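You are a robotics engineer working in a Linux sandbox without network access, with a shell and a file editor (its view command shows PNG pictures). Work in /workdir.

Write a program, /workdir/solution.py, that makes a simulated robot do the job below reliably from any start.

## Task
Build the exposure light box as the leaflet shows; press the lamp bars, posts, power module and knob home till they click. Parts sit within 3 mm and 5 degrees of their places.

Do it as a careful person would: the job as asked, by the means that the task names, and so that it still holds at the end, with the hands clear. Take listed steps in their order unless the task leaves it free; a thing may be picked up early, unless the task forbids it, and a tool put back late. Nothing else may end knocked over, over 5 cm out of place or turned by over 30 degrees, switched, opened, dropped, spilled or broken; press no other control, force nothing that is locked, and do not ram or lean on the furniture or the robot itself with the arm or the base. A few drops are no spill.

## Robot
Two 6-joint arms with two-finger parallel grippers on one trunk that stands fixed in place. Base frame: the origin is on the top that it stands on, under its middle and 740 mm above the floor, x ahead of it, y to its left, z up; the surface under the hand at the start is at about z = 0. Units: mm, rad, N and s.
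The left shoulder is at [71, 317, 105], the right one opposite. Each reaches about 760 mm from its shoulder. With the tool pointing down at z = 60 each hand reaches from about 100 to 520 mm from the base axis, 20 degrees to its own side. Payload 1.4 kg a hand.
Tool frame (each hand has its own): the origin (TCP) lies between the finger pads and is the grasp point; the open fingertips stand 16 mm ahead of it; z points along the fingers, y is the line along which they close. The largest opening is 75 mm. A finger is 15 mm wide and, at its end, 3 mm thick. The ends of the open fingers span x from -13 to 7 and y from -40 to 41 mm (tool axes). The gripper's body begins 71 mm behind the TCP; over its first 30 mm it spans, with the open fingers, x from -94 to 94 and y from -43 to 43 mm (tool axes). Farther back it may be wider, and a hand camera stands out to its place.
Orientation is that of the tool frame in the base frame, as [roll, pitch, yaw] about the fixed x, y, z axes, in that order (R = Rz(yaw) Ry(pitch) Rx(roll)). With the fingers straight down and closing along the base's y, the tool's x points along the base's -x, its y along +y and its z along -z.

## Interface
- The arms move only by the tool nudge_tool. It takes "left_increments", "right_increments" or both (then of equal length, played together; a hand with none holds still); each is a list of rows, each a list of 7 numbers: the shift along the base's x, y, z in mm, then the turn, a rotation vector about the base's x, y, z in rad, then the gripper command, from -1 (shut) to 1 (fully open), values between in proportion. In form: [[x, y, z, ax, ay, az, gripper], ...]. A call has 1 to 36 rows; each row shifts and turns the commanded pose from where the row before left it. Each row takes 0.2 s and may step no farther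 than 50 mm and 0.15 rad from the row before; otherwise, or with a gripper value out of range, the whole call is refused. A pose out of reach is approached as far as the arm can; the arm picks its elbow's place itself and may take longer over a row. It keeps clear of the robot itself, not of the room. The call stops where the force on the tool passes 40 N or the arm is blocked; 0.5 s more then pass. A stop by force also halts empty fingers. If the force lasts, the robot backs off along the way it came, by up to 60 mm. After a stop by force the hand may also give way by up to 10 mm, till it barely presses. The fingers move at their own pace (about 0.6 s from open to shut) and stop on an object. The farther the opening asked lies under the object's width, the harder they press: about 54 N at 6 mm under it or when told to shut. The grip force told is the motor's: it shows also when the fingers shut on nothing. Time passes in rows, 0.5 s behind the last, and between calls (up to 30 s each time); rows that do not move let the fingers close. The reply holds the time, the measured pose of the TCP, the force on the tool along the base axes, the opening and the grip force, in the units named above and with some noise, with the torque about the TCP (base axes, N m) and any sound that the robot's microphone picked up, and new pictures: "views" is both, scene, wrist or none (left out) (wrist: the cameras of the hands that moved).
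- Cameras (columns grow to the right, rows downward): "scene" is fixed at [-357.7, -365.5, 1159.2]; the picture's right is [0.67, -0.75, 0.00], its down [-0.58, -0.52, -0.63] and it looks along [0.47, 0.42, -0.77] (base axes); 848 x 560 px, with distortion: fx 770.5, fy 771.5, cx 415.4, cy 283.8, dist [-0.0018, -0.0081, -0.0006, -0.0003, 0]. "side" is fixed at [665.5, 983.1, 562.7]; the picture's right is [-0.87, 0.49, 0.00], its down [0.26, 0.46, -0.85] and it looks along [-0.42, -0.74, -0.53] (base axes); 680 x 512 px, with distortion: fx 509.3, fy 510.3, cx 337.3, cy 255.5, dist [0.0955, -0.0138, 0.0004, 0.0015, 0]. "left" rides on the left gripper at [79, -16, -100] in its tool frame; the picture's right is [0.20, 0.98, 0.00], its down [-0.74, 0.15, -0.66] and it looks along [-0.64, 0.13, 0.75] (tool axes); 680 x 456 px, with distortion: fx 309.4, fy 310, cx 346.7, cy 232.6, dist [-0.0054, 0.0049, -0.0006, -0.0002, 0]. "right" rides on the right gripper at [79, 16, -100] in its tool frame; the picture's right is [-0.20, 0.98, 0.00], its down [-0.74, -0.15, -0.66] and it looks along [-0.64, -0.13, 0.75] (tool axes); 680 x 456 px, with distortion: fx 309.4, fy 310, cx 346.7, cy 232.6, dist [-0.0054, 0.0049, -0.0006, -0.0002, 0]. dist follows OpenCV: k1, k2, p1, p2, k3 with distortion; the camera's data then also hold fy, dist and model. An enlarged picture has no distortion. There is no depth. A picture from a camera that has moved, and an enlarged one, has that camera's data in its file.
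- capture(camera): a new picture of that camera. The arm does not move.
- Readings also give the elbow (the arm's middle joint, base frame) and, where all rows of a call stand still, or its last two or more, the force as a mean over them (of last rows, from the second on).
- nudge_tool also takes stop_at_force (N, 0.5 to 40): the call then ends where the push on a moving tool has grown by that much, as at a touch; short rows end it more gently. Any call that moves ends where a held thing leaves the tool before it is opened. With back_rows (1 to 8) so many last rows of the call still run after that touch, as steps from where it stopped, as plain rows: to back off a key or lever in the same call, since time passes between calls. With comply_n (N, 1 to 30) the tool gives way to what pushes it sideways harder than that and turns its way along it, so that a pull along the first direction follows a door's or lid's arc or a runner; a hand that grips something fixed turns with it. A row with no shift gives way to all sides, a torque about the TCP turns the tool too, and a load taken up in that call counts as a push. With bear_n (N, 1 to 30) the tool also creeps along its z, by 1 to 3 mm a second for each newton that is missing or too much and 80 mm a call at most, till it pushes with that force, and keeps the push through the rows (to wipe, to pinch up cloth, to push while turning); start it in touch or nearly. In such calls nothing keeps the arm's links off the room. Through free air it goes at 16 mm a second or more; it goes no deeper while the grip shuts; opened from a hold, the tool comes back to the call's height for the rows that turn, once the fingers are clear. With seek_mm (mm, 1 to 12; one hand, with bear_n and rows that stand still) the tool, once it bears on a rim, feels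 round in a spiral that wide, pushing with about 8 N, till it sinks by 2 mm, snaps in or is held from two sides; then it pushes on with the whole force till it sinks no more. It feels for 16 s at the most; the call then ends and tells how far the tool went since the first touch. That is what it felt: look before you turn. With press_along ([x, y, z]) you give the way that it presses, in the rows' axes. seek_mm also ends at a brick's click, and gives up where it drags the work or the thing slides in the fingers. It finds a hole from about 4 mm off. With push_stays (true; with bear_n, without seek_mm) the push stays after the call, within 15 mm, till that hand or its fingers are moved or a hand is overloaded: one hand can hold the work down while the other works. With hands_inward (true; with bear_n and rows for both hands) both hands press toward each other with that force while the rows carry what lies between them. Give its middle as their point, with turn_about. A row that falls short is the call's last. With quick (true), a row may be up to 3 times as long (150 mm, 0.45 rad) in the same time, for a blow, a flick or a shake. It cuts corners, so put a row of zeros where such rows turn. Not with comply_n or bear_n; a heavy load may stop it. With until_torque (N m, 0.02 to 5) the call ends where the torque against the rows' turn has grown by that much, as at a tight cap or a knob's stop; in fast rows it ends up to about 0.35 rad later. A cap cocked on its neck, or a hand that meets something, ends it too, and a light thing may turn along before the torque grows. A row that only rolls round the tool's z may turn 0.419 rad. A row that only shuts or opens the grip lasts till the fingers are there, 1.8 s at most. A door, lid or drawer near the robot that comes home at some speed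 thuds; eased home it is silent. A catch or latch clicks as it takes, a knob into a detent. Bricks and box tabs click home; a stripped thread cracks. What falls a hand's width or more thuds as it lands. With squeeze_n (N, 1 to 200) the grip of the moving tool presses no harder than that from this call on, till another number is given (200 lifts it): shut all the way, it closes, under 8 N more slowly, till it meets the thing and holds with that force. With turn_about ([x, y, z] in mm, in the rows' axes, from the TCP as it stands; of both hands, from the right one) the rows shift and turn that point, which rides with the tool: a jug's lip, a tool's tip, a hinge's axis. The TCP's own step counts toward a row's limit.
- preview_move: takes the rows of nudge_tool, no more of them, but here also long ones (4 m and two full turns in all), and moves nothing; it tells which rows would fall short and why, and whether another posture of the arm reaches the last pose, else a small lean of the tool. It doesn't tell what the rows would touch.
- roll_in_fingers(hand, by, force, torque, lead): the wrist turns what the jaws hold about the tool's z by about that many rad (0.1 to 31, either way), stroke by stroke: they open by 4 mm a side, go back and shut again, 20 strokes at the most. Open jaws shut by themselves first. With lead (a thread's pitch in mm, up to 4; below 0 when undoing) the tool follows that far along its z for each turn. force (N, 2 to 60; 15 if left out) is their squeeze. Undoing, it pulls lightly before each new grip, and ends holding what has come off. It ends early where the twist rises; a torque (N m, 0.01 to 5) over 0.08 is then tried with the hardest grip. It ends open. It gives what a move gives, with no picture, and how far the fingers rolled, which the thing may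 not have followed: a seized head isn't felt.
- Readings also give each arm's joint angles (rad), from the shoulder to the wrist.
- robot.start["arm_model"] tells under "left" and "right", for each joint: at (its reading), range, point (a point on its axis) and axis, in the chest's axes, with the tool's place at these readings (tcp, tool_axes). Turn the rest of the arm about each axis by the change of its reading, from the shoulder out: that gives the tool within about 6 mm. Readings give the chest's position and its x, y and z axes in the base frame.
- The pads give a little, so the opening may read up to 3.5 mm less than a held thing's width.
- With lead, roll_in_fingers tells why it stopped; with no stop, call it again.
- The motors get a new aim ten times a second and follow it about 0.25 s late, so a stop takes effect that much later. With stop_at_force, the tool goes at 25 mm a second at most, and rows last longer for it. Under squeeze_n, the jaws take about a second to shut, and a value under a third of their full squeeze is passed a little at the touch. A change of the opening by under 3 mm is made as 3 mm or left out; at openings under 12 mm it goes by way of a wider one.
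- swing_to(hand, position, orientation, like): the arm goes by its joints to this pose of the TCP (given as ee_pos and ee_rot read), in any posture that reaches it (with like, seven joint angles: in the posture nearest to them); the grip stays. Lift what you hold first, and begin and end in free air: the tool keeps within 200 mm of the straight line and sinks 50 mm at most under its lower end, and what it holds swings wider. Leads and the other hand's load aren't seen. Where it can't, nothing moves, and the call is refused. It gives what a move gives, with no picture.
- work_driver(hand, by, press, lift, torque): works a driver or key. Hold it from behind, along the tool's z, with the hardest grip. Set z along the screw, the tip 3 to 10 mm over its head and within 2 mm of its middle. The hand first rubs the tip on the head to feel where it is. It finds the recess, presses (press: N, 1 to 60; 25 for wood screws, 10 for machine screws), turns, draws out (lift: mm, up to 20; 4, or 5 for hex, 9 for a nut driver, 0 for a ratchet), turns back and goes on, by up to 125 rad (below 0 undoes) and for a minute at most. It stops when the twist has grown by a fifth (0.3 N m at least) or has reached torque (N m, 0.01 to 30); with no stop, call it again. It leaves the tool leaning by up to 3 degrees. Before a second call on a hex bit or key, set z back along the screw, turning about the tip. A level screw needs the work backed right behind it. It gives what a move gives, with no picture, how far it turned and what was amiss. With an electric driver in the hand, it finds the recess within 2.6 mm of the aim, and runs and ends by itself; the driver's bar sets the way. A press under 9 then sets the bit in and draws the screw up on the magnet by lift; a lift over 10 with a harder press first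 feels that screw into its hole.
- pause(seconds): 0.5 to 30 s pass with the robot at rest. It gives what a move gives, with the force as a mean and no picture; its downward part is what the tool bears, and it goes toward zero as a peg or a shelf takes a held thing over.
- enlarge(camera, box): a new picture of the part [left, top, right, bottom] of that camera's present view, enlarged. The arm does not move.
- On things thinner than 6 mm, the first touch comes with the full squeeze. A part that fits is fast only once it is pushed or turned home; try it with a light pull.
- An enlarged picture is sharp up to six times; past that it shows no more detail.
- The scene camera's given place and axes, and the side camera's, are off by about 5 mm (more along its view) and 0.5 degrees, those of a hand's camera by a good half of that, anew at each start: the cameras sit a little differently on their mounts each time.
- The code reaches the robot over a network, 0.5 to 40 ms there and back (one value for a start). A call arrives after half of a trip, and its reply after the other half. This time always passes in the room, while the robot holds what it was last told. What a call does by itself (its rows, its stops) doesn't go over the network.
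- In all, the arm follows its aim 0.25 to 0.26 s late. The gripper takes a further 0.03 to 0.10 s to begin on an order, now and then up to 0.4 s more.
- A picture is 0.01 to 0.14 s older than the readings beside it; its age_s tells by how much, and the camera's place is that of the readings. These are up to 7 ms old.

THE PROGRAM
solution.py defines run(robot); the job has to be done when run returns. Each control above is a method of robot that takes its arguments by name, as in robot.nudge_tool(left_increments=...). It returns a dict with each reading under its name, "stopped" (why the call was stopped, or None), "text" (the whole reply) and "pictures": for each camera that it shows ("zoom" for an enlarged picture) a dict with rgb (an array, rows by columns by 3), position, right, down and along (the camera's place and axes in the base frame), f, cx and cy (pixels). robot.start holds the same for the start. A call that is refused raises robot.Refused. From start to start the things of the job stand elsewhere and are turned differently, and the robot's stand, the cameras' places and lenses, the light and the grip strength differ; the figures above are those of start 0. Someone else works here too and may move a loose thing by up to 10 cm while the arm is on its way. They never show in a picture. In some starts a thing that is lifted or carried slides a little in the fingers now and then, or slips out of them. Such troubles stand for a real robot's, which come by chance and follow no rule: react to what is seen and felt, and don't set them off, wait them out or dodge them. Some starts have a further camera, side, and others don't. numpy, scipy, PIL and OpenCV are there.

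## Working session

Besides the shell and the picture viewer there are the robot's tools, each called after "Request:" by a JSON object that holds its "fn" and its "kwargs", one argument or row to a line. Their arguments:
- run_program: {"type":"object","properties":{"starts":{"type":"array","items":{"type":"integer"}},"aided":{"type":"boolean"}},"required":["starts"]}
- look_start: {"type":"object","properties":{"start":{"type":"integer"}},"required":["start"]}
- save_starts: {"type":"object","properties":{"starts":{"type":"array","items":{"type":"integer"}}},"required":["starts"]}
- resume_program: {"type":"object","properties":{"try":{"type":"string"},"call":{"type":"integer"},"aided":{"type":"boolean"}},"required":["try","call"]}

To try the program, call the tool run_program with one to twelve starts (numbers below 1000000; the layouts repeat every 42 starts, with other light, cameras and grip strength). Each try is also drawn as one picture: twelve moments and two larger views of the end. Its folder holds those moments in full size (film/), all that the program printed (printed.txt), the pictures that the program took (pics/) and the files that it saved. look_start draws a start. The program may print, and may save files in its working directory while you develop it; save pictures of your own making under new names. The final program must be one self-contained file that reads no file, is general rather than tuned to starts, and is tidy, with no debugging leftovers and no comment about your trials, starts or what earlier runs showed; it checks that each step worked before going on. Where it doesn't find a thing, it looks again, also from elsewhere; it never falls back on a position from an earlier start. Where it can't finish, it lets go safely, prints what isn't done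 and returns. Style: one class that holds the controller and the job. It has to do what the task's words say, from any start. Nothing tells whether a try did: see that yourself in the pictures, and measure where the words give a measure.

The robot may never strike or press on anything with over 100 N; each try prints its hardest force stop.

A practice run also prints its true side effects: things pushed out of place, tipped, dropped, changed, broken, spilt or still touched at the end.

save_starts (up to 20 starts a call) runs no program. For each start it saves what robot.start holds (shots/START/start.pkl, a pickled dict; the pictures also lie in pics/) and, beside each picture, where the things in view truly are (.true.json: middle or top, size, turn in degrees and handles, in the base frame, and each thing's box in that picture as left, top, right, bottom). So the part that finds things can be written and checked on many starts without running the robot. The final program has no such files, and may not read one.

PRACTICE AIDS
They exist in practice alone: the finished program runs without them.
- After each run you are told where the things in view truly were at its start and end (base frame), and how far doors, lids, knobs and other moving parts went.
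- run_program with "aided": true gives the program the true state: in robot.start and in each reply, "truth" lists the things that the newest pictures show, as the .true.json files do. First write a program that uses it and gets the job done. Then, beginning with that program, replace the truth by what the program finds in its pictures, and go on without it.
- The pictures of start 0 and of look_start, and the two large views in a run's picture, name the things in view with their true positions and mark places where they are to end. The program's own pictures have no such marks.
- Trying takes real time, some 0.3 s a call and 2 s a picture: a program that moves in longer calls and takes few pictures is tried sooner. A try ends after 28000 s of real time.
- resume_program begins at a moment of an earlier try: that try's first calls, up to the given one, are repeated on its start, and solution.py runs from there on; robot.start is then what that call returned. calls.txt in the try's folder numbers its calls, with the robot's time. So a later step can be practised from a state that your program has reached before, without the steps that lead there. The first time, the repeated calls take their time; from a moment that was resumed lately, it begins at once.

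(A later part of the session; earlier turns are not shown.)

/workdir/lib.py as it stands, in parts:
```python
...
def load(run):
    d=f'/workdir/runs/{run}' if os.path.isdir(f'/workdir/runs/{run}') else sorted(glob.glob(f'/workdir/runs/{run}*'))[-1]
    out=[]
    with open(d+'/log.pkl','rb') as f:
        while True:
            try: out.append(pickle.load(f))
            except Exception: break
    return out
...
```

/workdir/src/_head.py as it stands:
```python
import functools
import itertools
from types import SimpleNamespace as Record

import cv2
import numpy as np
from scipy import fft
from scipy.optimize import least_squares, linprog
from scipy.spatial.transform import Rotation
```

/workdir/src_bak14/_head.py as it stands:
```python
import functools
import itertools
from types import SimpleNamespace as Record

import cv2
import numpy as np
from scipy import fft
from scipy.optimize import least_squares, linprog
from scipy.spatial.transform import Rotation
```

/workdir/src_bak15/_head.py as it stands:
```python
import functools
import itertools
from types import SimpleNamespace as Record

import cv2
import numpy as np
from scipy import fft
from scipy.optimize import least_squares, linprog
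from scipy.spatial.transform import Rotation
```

Request:
{"fn": "run_program", "kwargs": {
  "starts": [216,217,218,219,220,221]
}}

```text
start 216: the program ran to its end; ended at 1300 s after 1013 calls; force stops 0; side effects: none; picture: runs/044_start216/film.png
truly, at the start (base frame, mm): short wall middle [206.0, -11.0, 41.0], turned -77.0 degrees; short wall middle [239.0, -4.0, 41.0], turned -77.0 degrees; long wall middle [272.0, 4.0, 41.0], turned -77.0 degrees; long wall middle [305.0, 12.0, 41.0], turned -77.0 degrees; glass top middle [420.0, 39.0, 17.0], turned -77.0 degrees; pressure lid middle [562.0, -487.0, 28.0], turned -77.0 degrees; lamp bar middle [263.0, -616.0, 8.0], turned -59.0 degrees; lamp bar middle [380.0, -787.0, 8.0], turned 168.0 degrees; lamp bar middle [418.0, -516.0, 17.0], turned -77.0 degrees; lamp bar middle [461.0, -506.0, 17.0], turned -77.0 degrees; corner post middle [397.0, -670.0, 52.0], turned -77.0 degrees; corner post middle [451.0, -657.0, 52.0], turned -77.0 degrees; corner post middle [504.0, -645.0, 52.0], turned -77.0 degrees; corner post middle [558.0, -632.0, 52.0], turned -77.0 degrees; power module middle [132.0, -184.0, 12.0], turned 9.0 degrees; timer knob middle [204.0, -448.0, 10.0], turned -133.0 degrees
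truly, at the end (base frame, mm): short wall middle [454.0, -143.0, 63.0], turned -167.0 degrees; short wall middle [502.0, -347.0, 63.0], turned -167.0 degrees; long wall middle [402.0, -262.0, 63.0], turned 103.0 degrees; long wall middle [557.0, -227.0, 63.0], turned 103.0 degrees; glass top middle [479.0, -244.0, 101.0], turned -77.0 degrees; pressure lid middle [480.0, -243.0, 118.0], turned -77.0 degrees; lamp bar middle [532.0, -232.0, 36.0], turned 103.0 degrees; lamp bar middle [426.0, -257.0, 36.0], turned 103.0 degrees; lamp bar middle [496.0, -240.0, 36.0], turned 103.0 degrees; lamp bar middle [461.0, -249.0, 36.0], turned -77.0 degrees; corner post middle [533.0, -124.0, 62.0], turned 13.0 degrees; corner post middle [581.0, -328.0, 62.0], turned 14.0 degrees; corner post middle [377.0, -161.0, 62.0], turned 13.0 degrees; corner post middle [425.0, -365.0, 62.0], turned 12.0 degrees; power module middle [350.0, -219.0, 38.0], turned -77.0 degrees; timer knob middle [378.0, -340.0, 44.0], turned -55.0 degrees
The light box is built.

start 217: the program ran to its end; ended at 1249 s after 970 calls; force stops 0; side effects: none; picture: runs/044_start217/film.png
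truly, at the start (base frame, mm): short wall middle [247.0, 575.0, 41.0], turned -91.0 degrees; short wall middle [281.0, 575.0, 41.0], turned -91.0 degrees; long wall middle [315.0, 574.0, 41.0], turned -91.0 degrees; long wall middle [349.0, 573.0, 41.0], turned -91.0 degrees; glass top middle [467.0, 571.0, 17.0], turned -91.0 degrees; pressure lid middle [493.0, -15.0, 28.0], turned 178.0 degrees; lamp bar middle [156.0, -193.0, 8.0], turned 154.0 degrees; lamp bar middle [282.0, 34.0, 17.0], turned -91.0 degrees; lamp bar middle [326.0, 34.0, 17.0], turned -91.0 degrees; lamp bar middle [370.0, 33.0, 17.0], turned -91.0 degrees; corner post middle [268.0, -110.0, 52.0], turned -91.0 degrees; corner post middle [323.0, -111.0, 52.0], turned -91.0 degrees; corner post middle [378.0, -113.0, 52.0], turned -91.0 degrees; corner post middle [433.0, -114.0, 52.0], turned -91.0 degrees; power module middle [144.0, 435.0, 12.0], turned 175.0 degrees; timer knob middle [172.0, 110.0, 10.0], turned -2.0 degrees
truly, at the end (base frame, mm): short wall middle [455.0, 386.0, 63.0], turned 179.0 degrees; short wall middle [450.0, 177.0, 63.0], turned 179.0 degrees; long wall middle [533.0, 279.0, 63.0], turned 89.0 degrees; long wall middle [373.0, 283.0, 63.0], turned 89.0 degrees; glass top middle [454.0, 282.0, 101.0], turned -91.0 degrees; pressure lid middle [454.0, 281.0, 118.0], turned -91.0 degrees; lamp bar middle [399.0, 282.0, 36.0], turned 89.0 degrees; lamp bar middle [507.0, 280.0, 36.0], turned -91.0 degrees; lamp bar middle [471.0, 281.0, 36.0], turned -91.0 degrees; lamp bar middle [435.0, 282.0, 36.0], turned 89.0 degrees; corner post middle [535.0, 384.0, 62.0], turned -1.0 degrees; corner post middle [531.0, 174.0, 62.0], turned -2.0 degrees; corner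 post middle [375.0, 388.0, 62.0], turned -2.0 degrees; corner post middle [371.0, 178.0, 62.0], turned -1.0 degrees; power module middle [334.0, 339.0, 38.0], turned 89.0 degrees; timer knob middle [332.0, 214.0, 44.0], turned 32.0 degrees
The light box is built.

start 218: the program ran to its end; ended at 1627 s after 1208 calls; force stops 0; side effects: none; picture: runs/044_start218/film.png
truly, at the start (base frame, mm): short wall middle [179.0, 219.0, 41.0], turned -78.0 degrees; short wall middle [212.0, 226.0, 41.0], turned -78.0 degrees; long wall middle [246.0, 233.0, 41.0], turned -78.0 degrees; long wall middle [279.0, 240.0, 41.0], turned -78.0 degrees; glass top middle [394.0, 265.0, 17.0], turned -78.0 degrees; pressure lid middle [526.0, -264.0, 28.0], turned -78.0 degrees; lamp bar middle [512.0, -531.0, 8.0], turned -146.0 degrees; lamp bar middle [264.0, -360.0, 14.0], turned 127.0 degrees; lamp bar middle [382.0, -290.0, 17.0], turned -78.0 degrees; lamp bar middle [425.0, -281.0, 17.0], turned -78.0 degrees; corner post middle [358.0, -443.0, 52.0], turned -78.0 degrees; corner post middle [412.0, -432.0, 52.0], turned -78.0 degrees; corner post middle [466.0, -420.0, 52.0], turned -78.0 degrees; corner post middle [519.0, -408.0, 52.0], turned -78.0 degrees; power module middle [96.0, 103.0, 12.0], turned -25.0 degrees; timer knob middle [271.0, -206.0, 19.0], turned -154.0 degrees
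truly, at the end (base frame, mm): short wall middle [469.0, -122.0, 63.0], turned -168.0 degrees; short wall middle [425.0, 83.0, 63.0], turned 12.0 degrees; long wall middle [370.0, -36.0, 63.0], turned -78.0 degrees; long wall middle [527.0, -2.0, 63.0], turned -78.0 degrees; glass top middle [449.0, -20.0, 101.0], turned -78.0 degrees; pressure lid middle [448.0, -19.0, 118.0], turned 102.0 degrees; lamp bar middle [395.0, -31.0, 36.0], turned -77.0 degrees; lamp bar middle [466.0, -16.0, 36.0], turned 102.0 degrees; lamp bar middle [501.0, -8.0, 37.0], turned 102.0 degrees; lamp bar middle [430.0, -23.0, 36.0], turned 102.0 degrees; corner post middle [504.0, 100.0, 62.0], turned -78.0 degrees; corner post middle [548.0, -105.0, 62.0], turned -78.0 degrees; corner post middle [347.0, 66.0, 62.0], turned -168.0 degrees; corner post middle [392.0, -139.0, 62.0], turned -77.0 degrees; power module middle [319.0, 9.0, 38.0], turned -78.0 degrees; timer knob middle [345.0, -113.0, 44.0], turned 112.0 degrees
Mishap: the right arm was stopped: stopped in row 8 (right hand): the held thing left the tool; the commanded pose is now the measured one
Mishap: the right arm was stopped: stopped in row 5 (right hand): the held thing left the tool; the commanded pose is now the measured one
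The light box is built.

start 219: the program ran to its end; ended at 1405 s after 1034 calls; force stops 0; side effects: none; picture: runs/044_start219/film.png
truly, at the start (base frame, mm): short wall middle [163.0, 552.0, 41.0], turned -87.0 degrees; short wall middle [197.0, 554.0, 41.0], turned -87.0 degrees; long wall middle [231.0, 556.0, 41.0], turned -87.0 degrees; long wall middle [265.0, 558.0, 41.0], turned -87.0 degrees; glass top middle [408.0, 644.0, 17.0], turned -2.0 degrees; pressure lid middle [431.0, 22.0, 28.0], turned -87.0 degrees; lamp bar middle [157.0, -40.0, 13.0], turned -69.0 degrees; lamp bar middle [240.0, 16.0, 17.0], turned -87.0 degrees; lamp bar middle [284.0, 18.0, 17.0], turned -87.0 degrees; lamp bar middle [328.0, 21.0, 17.0], turned -87.0 degrees; corner post middle [237.0, -130.0, 52.0], turned -87.0 degrees; corner post middle [292.0, -127.0, 52.0], turned -87.0 degrees; corner post middle [347.0, -123.0, 52.0], turned -87.0 degrees; corner post middle [401.0, -120.0, 52.0], turned -87.0 degrees; power module middle [194.0, 319.0, 21.0], turned -87.0 degrees; timer knob middle [58.0, 63.0, 10.0], turned -164.0 degrees
truly, at the end (base frame, mm): short wall middle [385.0, 380.0, 63.0], turned -177.0 degrees; short wall middle [398.0, 170.0, 63.0], turned -177.0 degrees; long wall middle [471.0, 280.0, 63.0], turned -87.0 degrees; long wall middle [312.0, 270.0, 63.0], turned 93.0 degrees; glass top middle [392.0, 274.0, 101.0], turned -87.0 degrees; pressure lid middle [392.0, 276.0, 118.0], turned -87.0 degrees; lamp bar middle [338.0, 272.0, 36.0], turned -87.0 degrees; lamp bar middle [445.0, 278.0, 36.0], turned 93.0 degrees; lamp bar middle [374.0, 274.0, 36.0], turned 93.0 degrees; corner post middle [465.0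, 384.0, 62.0], turned 3.0 degrees; corner post middle [477.0, 175.0, 62.0], turned 3.0 degrees; corner post middle [306.0, 375.0, 62.0], turned 3.0 degrees; corner post middle [318.0, 165.0, 62.0], turned 3.0 degrees; power module middle [269.0, 323.0, 38.0], turned 93.0 degrees; timer knob middle [276.0, 198.0, 44.0], turned 73.0 degrees; light box parts board middle [327.0, 271.0, 14.0], turned -87.0 degrees
The light box is built.

start 220: the program ran to its end; ended at 1269 s after 963 calls; force stops 0; side effects: none; picture: runs/044_start220/film.png
truly, at the start (base frame, mm): short wall middle [277.0, 528.0, 41.0], turned -94.0 degrees; short wall middle [311.0, 526.0, 41.0], turned -94.0 degrees; long wall middle [345.0, 523.0, 41.0], turned -94.0 degrees; long wall middle [379.0, 521.0, 41.0], turned -94.0 degrees; glass top middle [496.0, 512.0, 17.0], turned -94.0 degrees; pressure lid middle [474.0, -32.0, 28.0], turned -94.0 degrees; lamp bar middle [151.0, -60.0, 13.0], turned 6.0 degrees; lamp bar middle [284.0, -14.0, 17.0], turned -94.0 degrees; lamp bar middle [328.0, -17.0, 17.0], turned -94.0 degrees; lamp bar middle [388.0, -277.0, 8.0], turned 163.0 degrees; corner post middle [262.0, -158.0, 52.0], turned -94.0 degrees; corner post middle [317.0, -162.0, 52.0], turned -94.0 degrees; corner post middle [372.0, -165.0, 52.0], turned -94.0 degrees; corner post middle [427.0, -169.0, 52.0], turned -94.0 degrees; power module middle [185.0, 485.0, 12.0], turned -115.0 degrees; timer knob middle [268.0, 168.0, 19.0], turned -94.0 degrees
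truly, at the end (base frame, mm): short wall middle [474.0, 329.0, 63.0], turned 176.0 degrees; short wall middle [460.0, 119.0, 63.0], turned 176.0 degrees; long wall middle [547.0, 219.0, 63.0], turned 86.0 degrees; long wall middle [387.0, 230.0, 63.0], turned 86.0 degrees; glass top middle [467.0, 224.0, 101.0], turned -94.0 degrees; pressure lid middle [468.0, 224.0, 118.0], turned -94.0 degrees; lamp bar middle [521.0, 220.0, 36.0], turned 86.0 degrees; lamp bar middle [485.0, 223.0, 36.0], turned 86.0 degrees; lamp bar middle [450.0, 225.0, 36.0], turned 86.0 degrees; lamp bar middle [414.0, 228.0, 36.0], turned -95.0 degrees; corner post middle [555.0, 323.0, 62.0], turned -4.0 degrees; corner post middle [540.0, 113.0, 62.0], turned -5.0 degrees; corner post middle [395.0, 334.0, 62.0], turned -5.0 degrees; corner post middle [380.0, 125.0, 62.0], turned -5.0 degrees; power module middle [352.0, 287.0, 38.0], turned 86.0 degrees; timer knob middle [343.0, 163.0, 44.0], turned -68.0 degrees
The light box is built.

start 221: the program ran to its end; ended at 1570 s after 1121 calls; force stops 0; side effects: none; picture: runs/044_start221/film.png
truly, at the start (base frame, mm): short wall middle [550.0, 560.0, 41.0], turned -127.0 degrees; short wall middle [577.0, 539.0, 41.0], turned -127.0 degrees; long wall middle [604.0, 519.0, 41.0], turned -127.0 degrees; long wall middle [631.0, 498.0, 41.0], turned -127.0 degrees; glass top middle [801.0, 444.0, 17.0], turned 50.0 degrees; pressure lid middle [409.0, -17.0, 28.0], turned -127.0 degrees; lamp bar middle [225.0, 129.0, 17.0], turned -127.0 degrees; lamp bar middle [106.0, -78.0, 13.0], turned 1.0 degrees; lamp bar middle [295.0, 76.0, 17.0], turned -127.0 degrees; lamp bar middle [100.0,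 153.0, 8.0], turned 20.0 degrees; corner post middle [163.0, -6.0, 52.0], turned -127.0 degrees; corner post middle [207.0, -40.0, 52.0], turned -127.0 degrees; corner post middle [250.0, -73.0, 52.0], turned -127.0 degrees; corner post middle [294.0, -106.0, 52.0], turned -127.0 degrees; power module middle [339.0, 545.0, 12.0], turned 68.0 degrees; timer knob middle [346.0, 263.0, 19.0], turned -127.0 degrees
truly, at the end (base frame, mm): short wall middle [607.0, 285.0, 63.0], turned 143.0 degrees; short wall middle [481.0, 117.0, 63.0], turned 143.0 degrees; long wall middle [480.0, 250.0, 63.0], turned -127.0 degrees; long wall middle [608.0, 152.0, 63.0], turned -127.0 degrees; glass top middle [544.0, 201.0, 101.0], turned 53.0 degrees; pressure lid middle [544.0, 201.0, 118.0], turned -127.0 degrees; lamp bar middle [586.0, 168.0, 36.0], turned 53.0 degrees; lamp bar middle [500.0, 234.0, 36.0], turned -128.0 degrees; lamp bar middle [558.0, 190.0, 36.0], turned 52.0 degrees; lamp bar middle [529.0, 212.0, 36.0], turned -128.0 degrees; corner post middle [671.0, 236.0, 62.0], turned -38.0 degrees; corner post middle [543.0, 69.0, 62.0], turned -128.0 degrees; corner post middle [543.0, 333.0, 62.0], turned -127.0 degrees; corner post middle [416.0, 166.0, 62.0], turned -128.0 degrees; power module middle [481.0, 317.0, 38.0], turned 52.0 degrees; timer knob middle [405.0, 218.0, 44.0], turned -116.0 degrees
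The light box is built.
```

```bash
cd /workdir; cat calls.py; sed -n 60,200p runs/044_start218/calls.txt | cut -c1-200; ls runs/044_start218/pics | wc -l
```

```text
from lib import *
import sys
run,lo,hi=sys.argv[1],int(sys.argv[2]),int(sys.argv[3]); L=logged(run); b=restore(None,run,before(run,hi))
for n in range(lo,hi+1):
    _,name,kw,r,dt=L[n]
    if name!='nudge_tool': print(n,name,kw.get('camera')); continue
    h=next(k for k in kw if 'incr' in k).split('_')[0]; b.absorb(r); a=b.arms[h]
    trace(n,h,len(kw[h+'_increments']),'tip',carry(b.tool(a),TIP).round(),'z',b.tool(a)[:3,2].round(2),'q',a.read,'F',a.force,a.opening,r.get('heard',''),(r['stopped'] or '')[:50],[(t['name'],carry(b.K,t['centre']).round().tolist(),t['tilt']) for t in r.get('truth') or [] if t['name'] in sys.argv[4:]])
60 131.1 s capture
61 136.2 s nudge_tool
62 139.2 s nudge_tool
63 139.2 s capture
64 146.6 s nudge_tool
65 146.6 s capture
66 174.9 s nudge_tool
67 174.9 s enlarge
68 175.1 s enlarge
69 175.1 s enlarge
70 178.1 s nudge_tool
71 179.7 s nudge_tool
72 181.2 s nudge_tool
73 182.7 s nudge_tool
74 183.5 s nudge_tool
75 183.5 s enlarge
76 183.7 s enlarge
77 183.8 s enlarge
78 183.8 s enlarge
79 185.6 s nudge_tool
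80 187.3 s nudge_tool
81 189.2 s nudge_tool
82 191.0 s nudge_tool
83 192.6 s nudge_tool
84 193.3 s nudge_tool
85 193.4 s enlarge
86 193.5 s enlarge
87 193.6 s enlarge
88 193.7 s capture
89 203.1 s nudge_tool
90 204.4 s nudge_tool
91 207.8 s nudge_tool
92 208.6 s nudge_tool
93 208.6 s enlarge
94 208.8 s enlarge
95 208.9 s enlarge
96 209.1 s capture
97 211.4 s nudge_tool
98 213.0 s nudge_tool
99 213.7 s nudge_tool
100 213.8 s enlarge
101 214.0 s enlarge
102 214.1 s enlarge
103 214.2 s capture
104 216.6 s nudge_tool
105 219.0 s nudge_tool
106 220.6 s nudge_tool
107 222.1 s nudge_tool
108 223.7 s nudge_tool
109 225.3 s nudge_tool
110 227.0 s nudge_tool
111 228.4 s nudge_tool
112 229.9 s nudge_tool
113 231.5 s nudge_tool
114 233.3 s nudge_tool
115 234.0 s nudge_tool
116 234.1 s enlarge
117 234.2 s enlarge
118 234.3 s enlarge
119 234.5 s enlarge
120 240.2 s nudge_tool
121 240.3 s enlarge
122 240.4 s enlarge
123 240.5 s enlarge
124 242.8 s nudge_tool
125 244.2 s nudge_tool
126 245.8 s nudge_tool
127 247.3 s nudge_tool
128 248.1 s nudge_tool
129 248.1 s enlarge
130 248.2 s enlarge
131 248.2 s enlarge
132 250.0 s nudge_tool
133 251.7 s nudge_tool
134 253.7 s nudge_tool
135 255.4 s nudge_tool
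136 257.0 s nudge_tool
137 257.8 s nudge_tool
138 257.8 s enlarge
139 257.9 s enlarge
140 257.9 s capture
141 262.1 s nudge_tool
142 264.4 s nudge_tool
143 265.2 s nudge_tool
144 265.2 s enlarge
145 265.4 s enlarge
146 265.6 s enlarge
147 265.8 s capture
148 268.2 s nudge_tool
149 269.8 s nudge_tool
150 270.6 s nudge_tool
151 270.6 s enlarge
152 271.0 s enlarge
153 271.2 s enlarge
154 271.4 s capture
155 273.8 s nudge_tool
156 275.8 s nudge_tool
157 277.3 s nudge_tool
158 278.9 s nudge_tool
159 280.4 s nudge_tool
160 282.0 s nudge_tool
161 283.8 s nudge_tool
162 285.1 s nudge_tool
163 286.7 s nudge_tool
164 288.2 s nudge_tool
165 290.0 s nudge_tool
166 290.7 s nudge_tool
167 290.8 s enlarge
168 291.2 s enlarge
169 291.4 s enlarge
170 291.6 s enlarge
171 300.1 s nudge_tool
172 300.1 s enlarge
173 300.2 s enlarge
174 300.3 s enlarge
175 303.2 s nudge_tool
176 304.6 s nudge_tool
177 306.2 s nudge_tool
178 307.7 s nudge_tool
179 308.5 s nudge_tool
180 308.5 s enlarge
181 308.6 s enlarge
182 308.7 s enlarge
183 310.5 s nudge_tool
184 312.2 s nudge_tool
185 314.2 s nudge_tool
186 315.9 s nudge_tool
187 317.5 s nudge_tool
188 318.2 s nudge_tool
189 318.3 s enlarge
190 318.4 s enlarge
191 318.5 s capture
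192 327.3 s nudge_tool
193 332.6 s nudge_tool
194 333.4 s nudge_tool
195 333.4 s enlarge
196 333.9 s enlarge
197 334.2 s enlarge
198 334.4 s capture
199 336.9 s nudge_tool
200 338.4 s nudge_tool
1056
```

View /workdir/runs/044_start218/film.png

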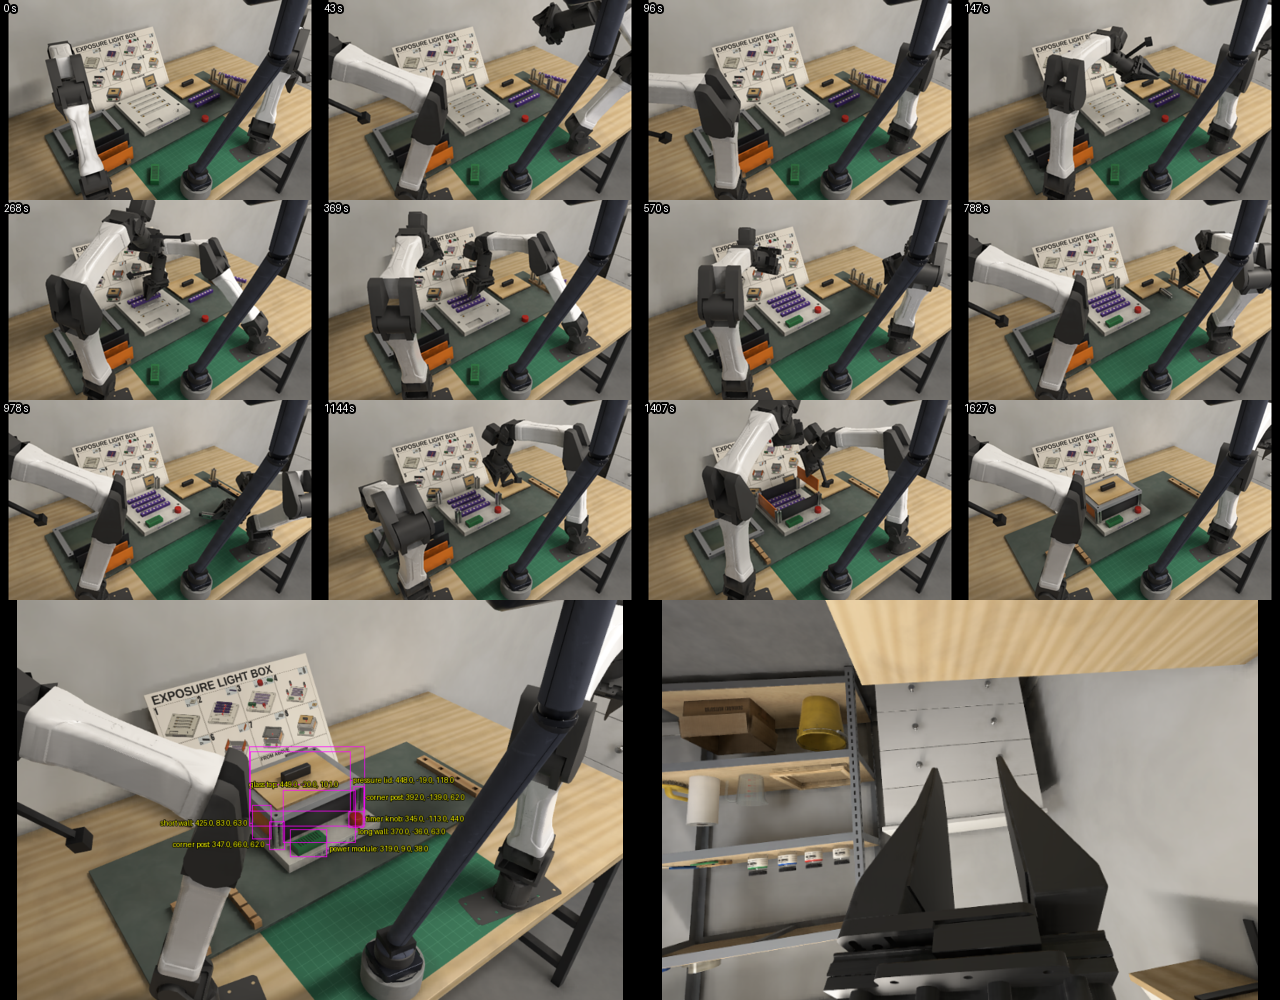

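```bash
cd /workdir && cat tend.py; grep -n "^def " lib.py; cat > t90.py <<'E'
import pickle,sys,glob,collections
for d in sys.argv[1:]:
    f=open(d+'/log.pkl','rb'); hist=collections.defaultdict(list); snaps=[]
    while True:
        try: n,name,kw,r,dt=pickle.load(f)
        except Exception: break
        if not isinstance(r,dict): continue
        if 'snap' in str(r.get('heard','')): snaps.append(n)
        for t in r.get('truth') or []:
            if t['name']=='lamp bar' and 35<t['centre'][2]<40:
                k=next((k for k in hist if abs(k[0]-t['centre'][0])+abs(k[1]-t['centre'][1])<12),tuple(t['centre'][:2]))
                v=(t['centre'][2],t['tilt'])
                if not hist[k] or hist[k][-1][1:]!=v: hist[k].append((n,*v))
    print(d,snaps[:5])
    for k,v in hist.items(): print('   ',k,v[-4:])
E
python3 t90.py runs/042_* runs/041_start36 runs/041_start120
```

```text
# final truth of each run against the seats
from lib import *
import sys
kinds={k.name:k for k in kit_kinds()}
for run in sys.argv[1:]:
    run=run.replace('runs/',''); L=logged(run); cps=sorted(int(f.split('_')[-1][:-3]) for f in glob.glob(f'runs/{run}/state_*.gz'))
    b=restore(None,run,cps[-1]); K=kit_from_seats(b,L); last={}
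    for n in sorted(L):
        for t in L[n][3].get('truth') or []:
            k=kinds.get(t['name'])
            if k is None: continue
            mid=k.middle.copy(); mid[2]=t['size'][2]/2
            for i,s in enumerate(k.seats):
                d=carry(K,t['centre'])-carry(s,mid); m=360/len(k.turns)
                if np.linalg.norm(d)<9: last[k.name,i]=(np.linalg.norm(d),abs((t['yaw']+np.degrees(heading(K)-heading(s))+m/2)%m-m/2)*(m>20),t['tilt'])
    print(run,len(last),'worst',np.max(list(last.values()),0).round(1),[(k,np.round(v,1).tolist()) for k,v in last.items() if v[0]>2.2 or v[1]>2 or v[2]>2])
6:def load(run):
14:def dec(p):
16:def overlay(shot, items, scale=2, crop=None):
28:def readT(r,h): return pose(r[h+'_ee_pos'],Rotation.from_euler('xyz',r[h+'_ee_rot']).as_matrix())
30:def bundle(builder, p0, items, iters=4, reach=3, fixed=(), quiet=False):
50:def true_kit(things):
55:def shots(s):
58:def trace(*a): print(re.sub(r'np.(?:float|int)64\((.*?)\)',r'\1',' '.join(str(round(float(v),2) if isinstance(v,(float,np.floating)) else v) for v in a)).replace(', ',' ').replace("'",'').replace('-0.0 ','0 ').replace(' 0.0 ',' 0 '))
59:def builder(start):
61:def fat(d):
65:def survey(s,run='011'):
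67:def all_things(s):
72:def truth_pose(t,sort,K):
77:def sym_gap(k,A,B):
79:def crop_overlay(shot,form,T,bodies=(),size=480,pad=12,dots=True):
91:def grid(ims,cols,out='m1.png'):
93:def surveyed(s,run='011'):
98:def ideal(s):
107:def logged(run):
110:def kit_from_seats(b,L):
121:def replay(run,n):
132:def before(run,n): return max(k for k in (int(f.split('_')[-1][:-3]) for f in glob.glob(f'/workdir/runs/{run}/state_*.gz')) if k<n)
133:def cmds(run,h,lo,hi):
142:def shots_between(run,lo,hi,cp):
runs/042_start162 [118, 159, 206, 257, 312]
    (529.0, 221.0) [(101, 38.0, 1), (102, 39.0, 2), (103, 37.0, 0), (118, 36.0, 0)]
    (493.0, 225.0) [(154, 37.0, 0), (159, 36.0, 0)]
    (458.0, 229.0) [(201, 38.0, 0), (202, 37.0, 0), (206, 36.0, 0)]
    (422.0, 233.0) [(252, 38.0, 1), (254, 37.0, 0), (255, 37.0, 1), (257, 36.0, 0)]
runs/042_start165 [101, 156, 208, 292, 346]
    (521.0, -235.0) [(97, 37.0, 0), (98, 38.0, 0), (99, 37.0, 0), (101, 36.0, 0)]
    (485.0, -240.0) [(150, 37.0, 0), (151, 38.0, 0), (152, 37.0, 0), (156, 36.0, 0)]
    (450.0, -246.0) [(205, 37.0, 0), (208, 36.0, 0)]
    (345.0, -451.0) [(242, 39.0, 0), (265, 37.0, 0)]
    (414.0, -252.0) [(287, 37.0, 0), (292, 36.0, 0)]
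runs/042_start168 [147, 191, 240, 312, 364]
    (543.0, 185.0) [(129, 37.0, 0), (130, 38.0, 0), (131, 37.0, 0), (147, 36.0, 0)]
    (274.0, -10.0) [(167, 38.0, 0)]
    (509.0, 193.0) [(187, 37.0, 0), (191, 36.0, 0)]
    (473.0, 201.0) [(236, 37.0, 0), (238, 37.0, 1), (240, 36.0, 0)]
    (438.0, 209.0) [(293, 37.0, 0), (294, 39.0, 0), (295, 37.0, 0), (312, 36.0, 0)]
runs/042_start170 [115, 179, 233, 351, 452]
    (526.0, -164.0) [(110, 38.0, 0), (111, 37.0, 0), (115, 36.0, 0)]
    (385.0, -433.0) [(142, 37.0, 1)]
    (490.0, -168.0) [(171, 39.0, 0), (174, 37.0, 0), (179, 36.0, 0)]
    (427.0, -427.0) [(206, 37.0, 1)]
    (455.0, -172.0) [(228, 38.0, 0), (230, 37.0, 0), (233, 36.0, 0)]
    (419.0, -178.0) [(347, 37.0, 0), (351, 36.0, 0)]
runs/042_start78 [126, 201, 254, 306, 367]
    (529.0, 220.0) [(109, 37.0, 0), (126, 36.0, 0)]
    (282.0, -2.0) [(146, 36.0, 0)]
    (493.0, 224.0) [(196, 37.0, 0), (201, 36.0, 0)]
    (458.0, 229.0) [(249, 37.0, 0), (254, 36.0, 0)]
    (422.0, 233.0) [(301, 37.0, 0), (306, 36.0, 0)]
runs/042_start85 [327, 379, 431, 505, 553]
    (258.0, 39.0) [(78, 38.0, 0)]
    (521.0, 239.0) [(324, 38.0, 1), (326, 37.0, 1), (327, 36.0, 1), (328, 36.0, 0)]
    (153.0, 123.0) [(281, 37.0, 1)]
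    (486.0, 247.0) [(375, 38.0, 0), (376, 37.0, 0), (379, 36.0, 0)]
    (451.0, 254.0) [(426, 37.0, 0), (431, 36.0, 0)]
    (331.0, -160.0) [(455, 36.0, 1)]
    (415.0, 261.0) [(486, 38.0, 1), (487, 39.0, 1), (488, 37.0, 0), (505, 36.0, 0)]
runs/041_start36 [105, 158, 212, 262, 324]
    (529.0, 221.0) [(102, 38.0, 0), (103, 37.0, 0), (105, 36.0, 0)]
    (282.0, -2.0) [(132, 36.0, 1)]
    (493.0, 225.0) [(153, 37.0, 0), (158, 36.0, 0)]
    (457.0, 229.0) [(206, 37.0, 0), (212, 36.0, 0)]
    (422.0, 233.0) [(259, 37.0, 0), (262, 36.0, 0)]
runs/041_start120 [207, 253, 302, 352, 406]
    (529.0, 223.0) [(180, 38.0, 1), (182, 37.0, 1), (188, 37.0, 0), (207, 36.0, 0)]
    (283.0, -2.0) [(227, 36.0, 1)]
    (494.0, 225.0) [(248, 37.0, 0), (249, 38.0, 0), (250, 37.0, 0), (253, 36.0, 0)]
    (458.0, 229.0) [(298, 37.0, 0), (302, 36.0, 0)]
    (244.0, -106.0) [(327, 37.0, 1)]
    (422.0, 233.0) [(347, 38.0, 1), (349, 37.0, 0), (351, 37.0, 1), (352, 36.0, 0)]
```

```bash
cd /workdir && cat > probe.py <<'E'
def run(robot):
    r = robot.start
    print('heard', r.get('heard'), [(t['name'], t['centre'], t['tilt'], {k: v for k, v in t.items() if k not in ('name', 'centre', 'tilt', 'size', 'box')}) for t in r.get('truth') or [] if t['name'] == 'lamp bar'])
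    r = robot.capture(camera='scene')
    print([(t['name'], t['centre'], t['tilt']) for t in r.get('truth') or [] if t['name'] == 'lamp bar'])
E
cp probe.py solution.py
```

```text
(no output)
```

Request:
{"fn": "resume_program", "kwargs": {
  "try": "044_start218",
  "call": 119,
  "aided": true
}}

```text
start 218: the program ran to its end; ended at 235 s after 1 calls; force stops 0; side effects: none; picture: runs/045_start218/film.png
truly, at the start (base frame, mm): short wall middle [179.0, 219.0, 41.0], turned -78.0 degrees; short wall middle [212.0, 226.0, 41.0], turned -78.0 degrees; long wall middle [246.0, 233.0, 41.0], turned -78.0 degrees; long wall middle [279.0, 240.0, 41.0], turned -78.0 degrees; glass top middle [394.0, 265.0, 17.0], turned -78.0 degrees; pressure lid middle [526.0, -264.0, 28.0], turned -78.0 degrees; lamp bar middle [512.0, -531.0, 8.0], turned -146.0 degrees; lamp bar middle [264.0, -360.0, 14.0], turned 127.0 degrees; lamp bar middle [382.0, -290.0, 17.0], turned -78.0 degrees; lamp bar middle [425.0, -281.0, 17.0], turned -78.0 degrees; corner post middle [358.0, -443.0, 52.0], turned -78.0 degrees; corner post middle [412.0, -432.0, 52.0], turned -78.0 degrees; corner post middle [466.0, -420.0, 52.0], turned -78.0 degrees; corner post middle [519.0, -408.0, 52.0], turned -78.0 degrees; power module middle [96.0, 103.0, 12.0], turned -25.0 degrees; timer knob middle [271.0, -206.0, 19.0], turned -154.0 degrees
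truly, at the end (base frame, mm): short wall middle [179.0, 219.0, 41.0], turned -78.0 degrees; short wall middle [212.0, 226.0, 41.0], turned -78.0 degrees; long wall middle [246.0, 233.0, 41.0], turned -78.0 degrees; long wall middle [279.0, 240.0, 41.0], turned -78.0 degrees; glass top middle [394.0, 265.0, 17.0], turned -78.0 degrees; pressure lid middle [526.0, -264.0, 28.0], turned -78.0 degrees; lamp bar middle [512.0, -531.0, 8.0], turned -146.0 degrees; lamp bar middle [264.0, -360.0, 14.0], turned 127.0 degrees; lamp bar middle [500.0, -8.0, 37.0], turned 102.0 degrees; lamp bar middle [425.0, -281.0, 17.0], turned -78.0 degrees; corner post middle [358.0, -443.0, 52.0], turned -78.0 degrees; corner post middle [412.0, -432.0, 52.0], turned -78.0 degrees; corner post middle [466.0, -420.0, 52.0], turned -78.0 degrees; corner post middle [519.0, -408.0, 52.0], turned -78.0 degrees; power module middle [96.0, 103.0, 12.0], turned -25.0 degrees; timer knob middle [271.0, -206.0, 19.0], turned -154.0 degrees
heard None [('lamp bar', [512.0, -531.0, 8.0], 0, {'yaw': -146.0, 'foot_top_z': [0.0, 16.0]}), ('lamp bar', [264.0, -360.0, 14.0], 9, {'yaw': 127.0, 'foot_top_z': [0.0, 28.0]}), ('lamp bar', [500.0, -8.0, 37.0], 0, {'yaw': 102.0, 'foot_top_z': [29.0, 45.0]}), ('lamp bar', [425.0, -281.0, 17.0], 0, {'yaw': -78.0, 'foot_top_z': [9.0, 25.0]})]
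[('lamp bar', [512.0, -531.0, 8.0], 0), ('lamp bar', [264.0, -360.0, 14.0], 9), ('lamp bar', [500.0, -8.0, 37.0], 0), ('lamp bar', [425.0, -281.0, 17.0], 0)]
```

Request:
{"fn": "resume_program", "kwargs": {
  "try": "044_start218",
  "call": 109,
  "aided": true
}}

```text
start 218: the program ran to its end; ended at 225 s after 1 calls; force stops 0; side effects: uv base is still touched; uv lamp2 is still touched; picture: runs/046_start218/film.png
truly, at the start (base frame, mm): short wall middle [179.0, 219.0, 41.0], turned -78.0 degrees; short wall middle [212.0, 226.0, 41.0], turned -78.0 degrees; long wall middle [246.0, 233.0, 41.0], turned -78.0 degrees; long wall middle [279.0, 240.0, 41.0], turned -78.0 degrees; glass top middle [394.0, 265.0, 17.0], turned -78.0 degrees; pressure lid middle [526.0, -264.0, 28.0], turned -78.0 degrees; lamp bar middle [512.0, -531.0, 8.0], turned -146.0 degrees; lamp bar middle [264.0, -360.0, 14.0], turned 127.0 degrees; lamp bar middle [382.0, -290.0, 17.0], turned -78.0 degrees; lamp bar middle [425.0, -281.0, 17.0], turned -78.0 degrees; corner post middle [358.0, -443.0, 52.0], turned -78.0 degrees; corner post middle [412.0, -432.0, 52.0], turned -78.0 degrees; corner post middle [466.0, -420.0, 52.0], turned -78.0 degrees; corner post middle [519.0, -408.0, 52.0], turned -78.0 degrees; power module middle [96.0, 103.0, 12.0], turned -25.0 degrees; timer knob middle [271.0, -206.0, 19.0], turned -154.0 degrees
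truly, at the end (base frame, mm): short wall middle [179.0, 219.0, 41.0], turned -78.0 degrees; short wall middle [212.0, 226.0, 41.0], turned -78.0 degrees; long wall middle [246.0, 233.0, 41.0], turned -78.0 degrees; long wall middle [279.0, 240.0, 41.0], turned -78.0 degrees; glass top middle [394.0, 265.0, 17.0], turned -78.0 degrees; pressure lid middle [526.0, -264.0, 28.0], turned -78.0 degrees; lamp bar middle [512.0, -531.0, 8.0], turned -146.0 degrees; lamp bar middle [264.0, -360.0, 14.0], turned 127.0 degrees; lamp bar middle [501.0, -8.0, 36.0], turned 102.0 degrees; lamp bar middle [425.0, -281.0, 17.0], turned -78.0 degrees; corner post middle [358.0, -443.0, 52.0], turned -78.0 degrees; corner post middle [412.0, -432.0, 52.0], turned -78.0 degrees; corner post middle [466.0, -420.0, 52.0], turned -78.0 degrees; corner post middle [519.0, -408.0, 52.0], turned -78.0 degrees; power module middle [96.0, 103.0, 12.0], turned -25.0 degrees; timer knob middle [271.0, -206.0, 19.0], turned -154.0 degrees
heard snap [('lamp bar', [512.0, -531.0, 8.0], 0, {'yaw': -146.0, 'foot_top_z': [0.0, 16.0]}), ('lamp bar', [264.0, -360.0, 14.0], 9, {'yaw': 127.0, 'foot_top_z': [0.0, 28.0]}), ('lamp bar', [501.0, -8.0, 36.0], 0, {'yaw': 102.0, 'foot_top_z': [28.0, 44.0]}), ('lamp bar', [425.0, -281.0, 17.0], 0, {'yaw': -78.0, 'foot_top_z': [9.0, 25.0]})]
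[('lamp bar', [512.0, -531.0, 8.0], 0), ('lamp bar', [264.0, -360.0, 14.0], 9), ('lamp bar', [501.0, -8.0, 36.0], 0), ('lamp bar', [425.0, -281.0, 17.0], 0)]
```

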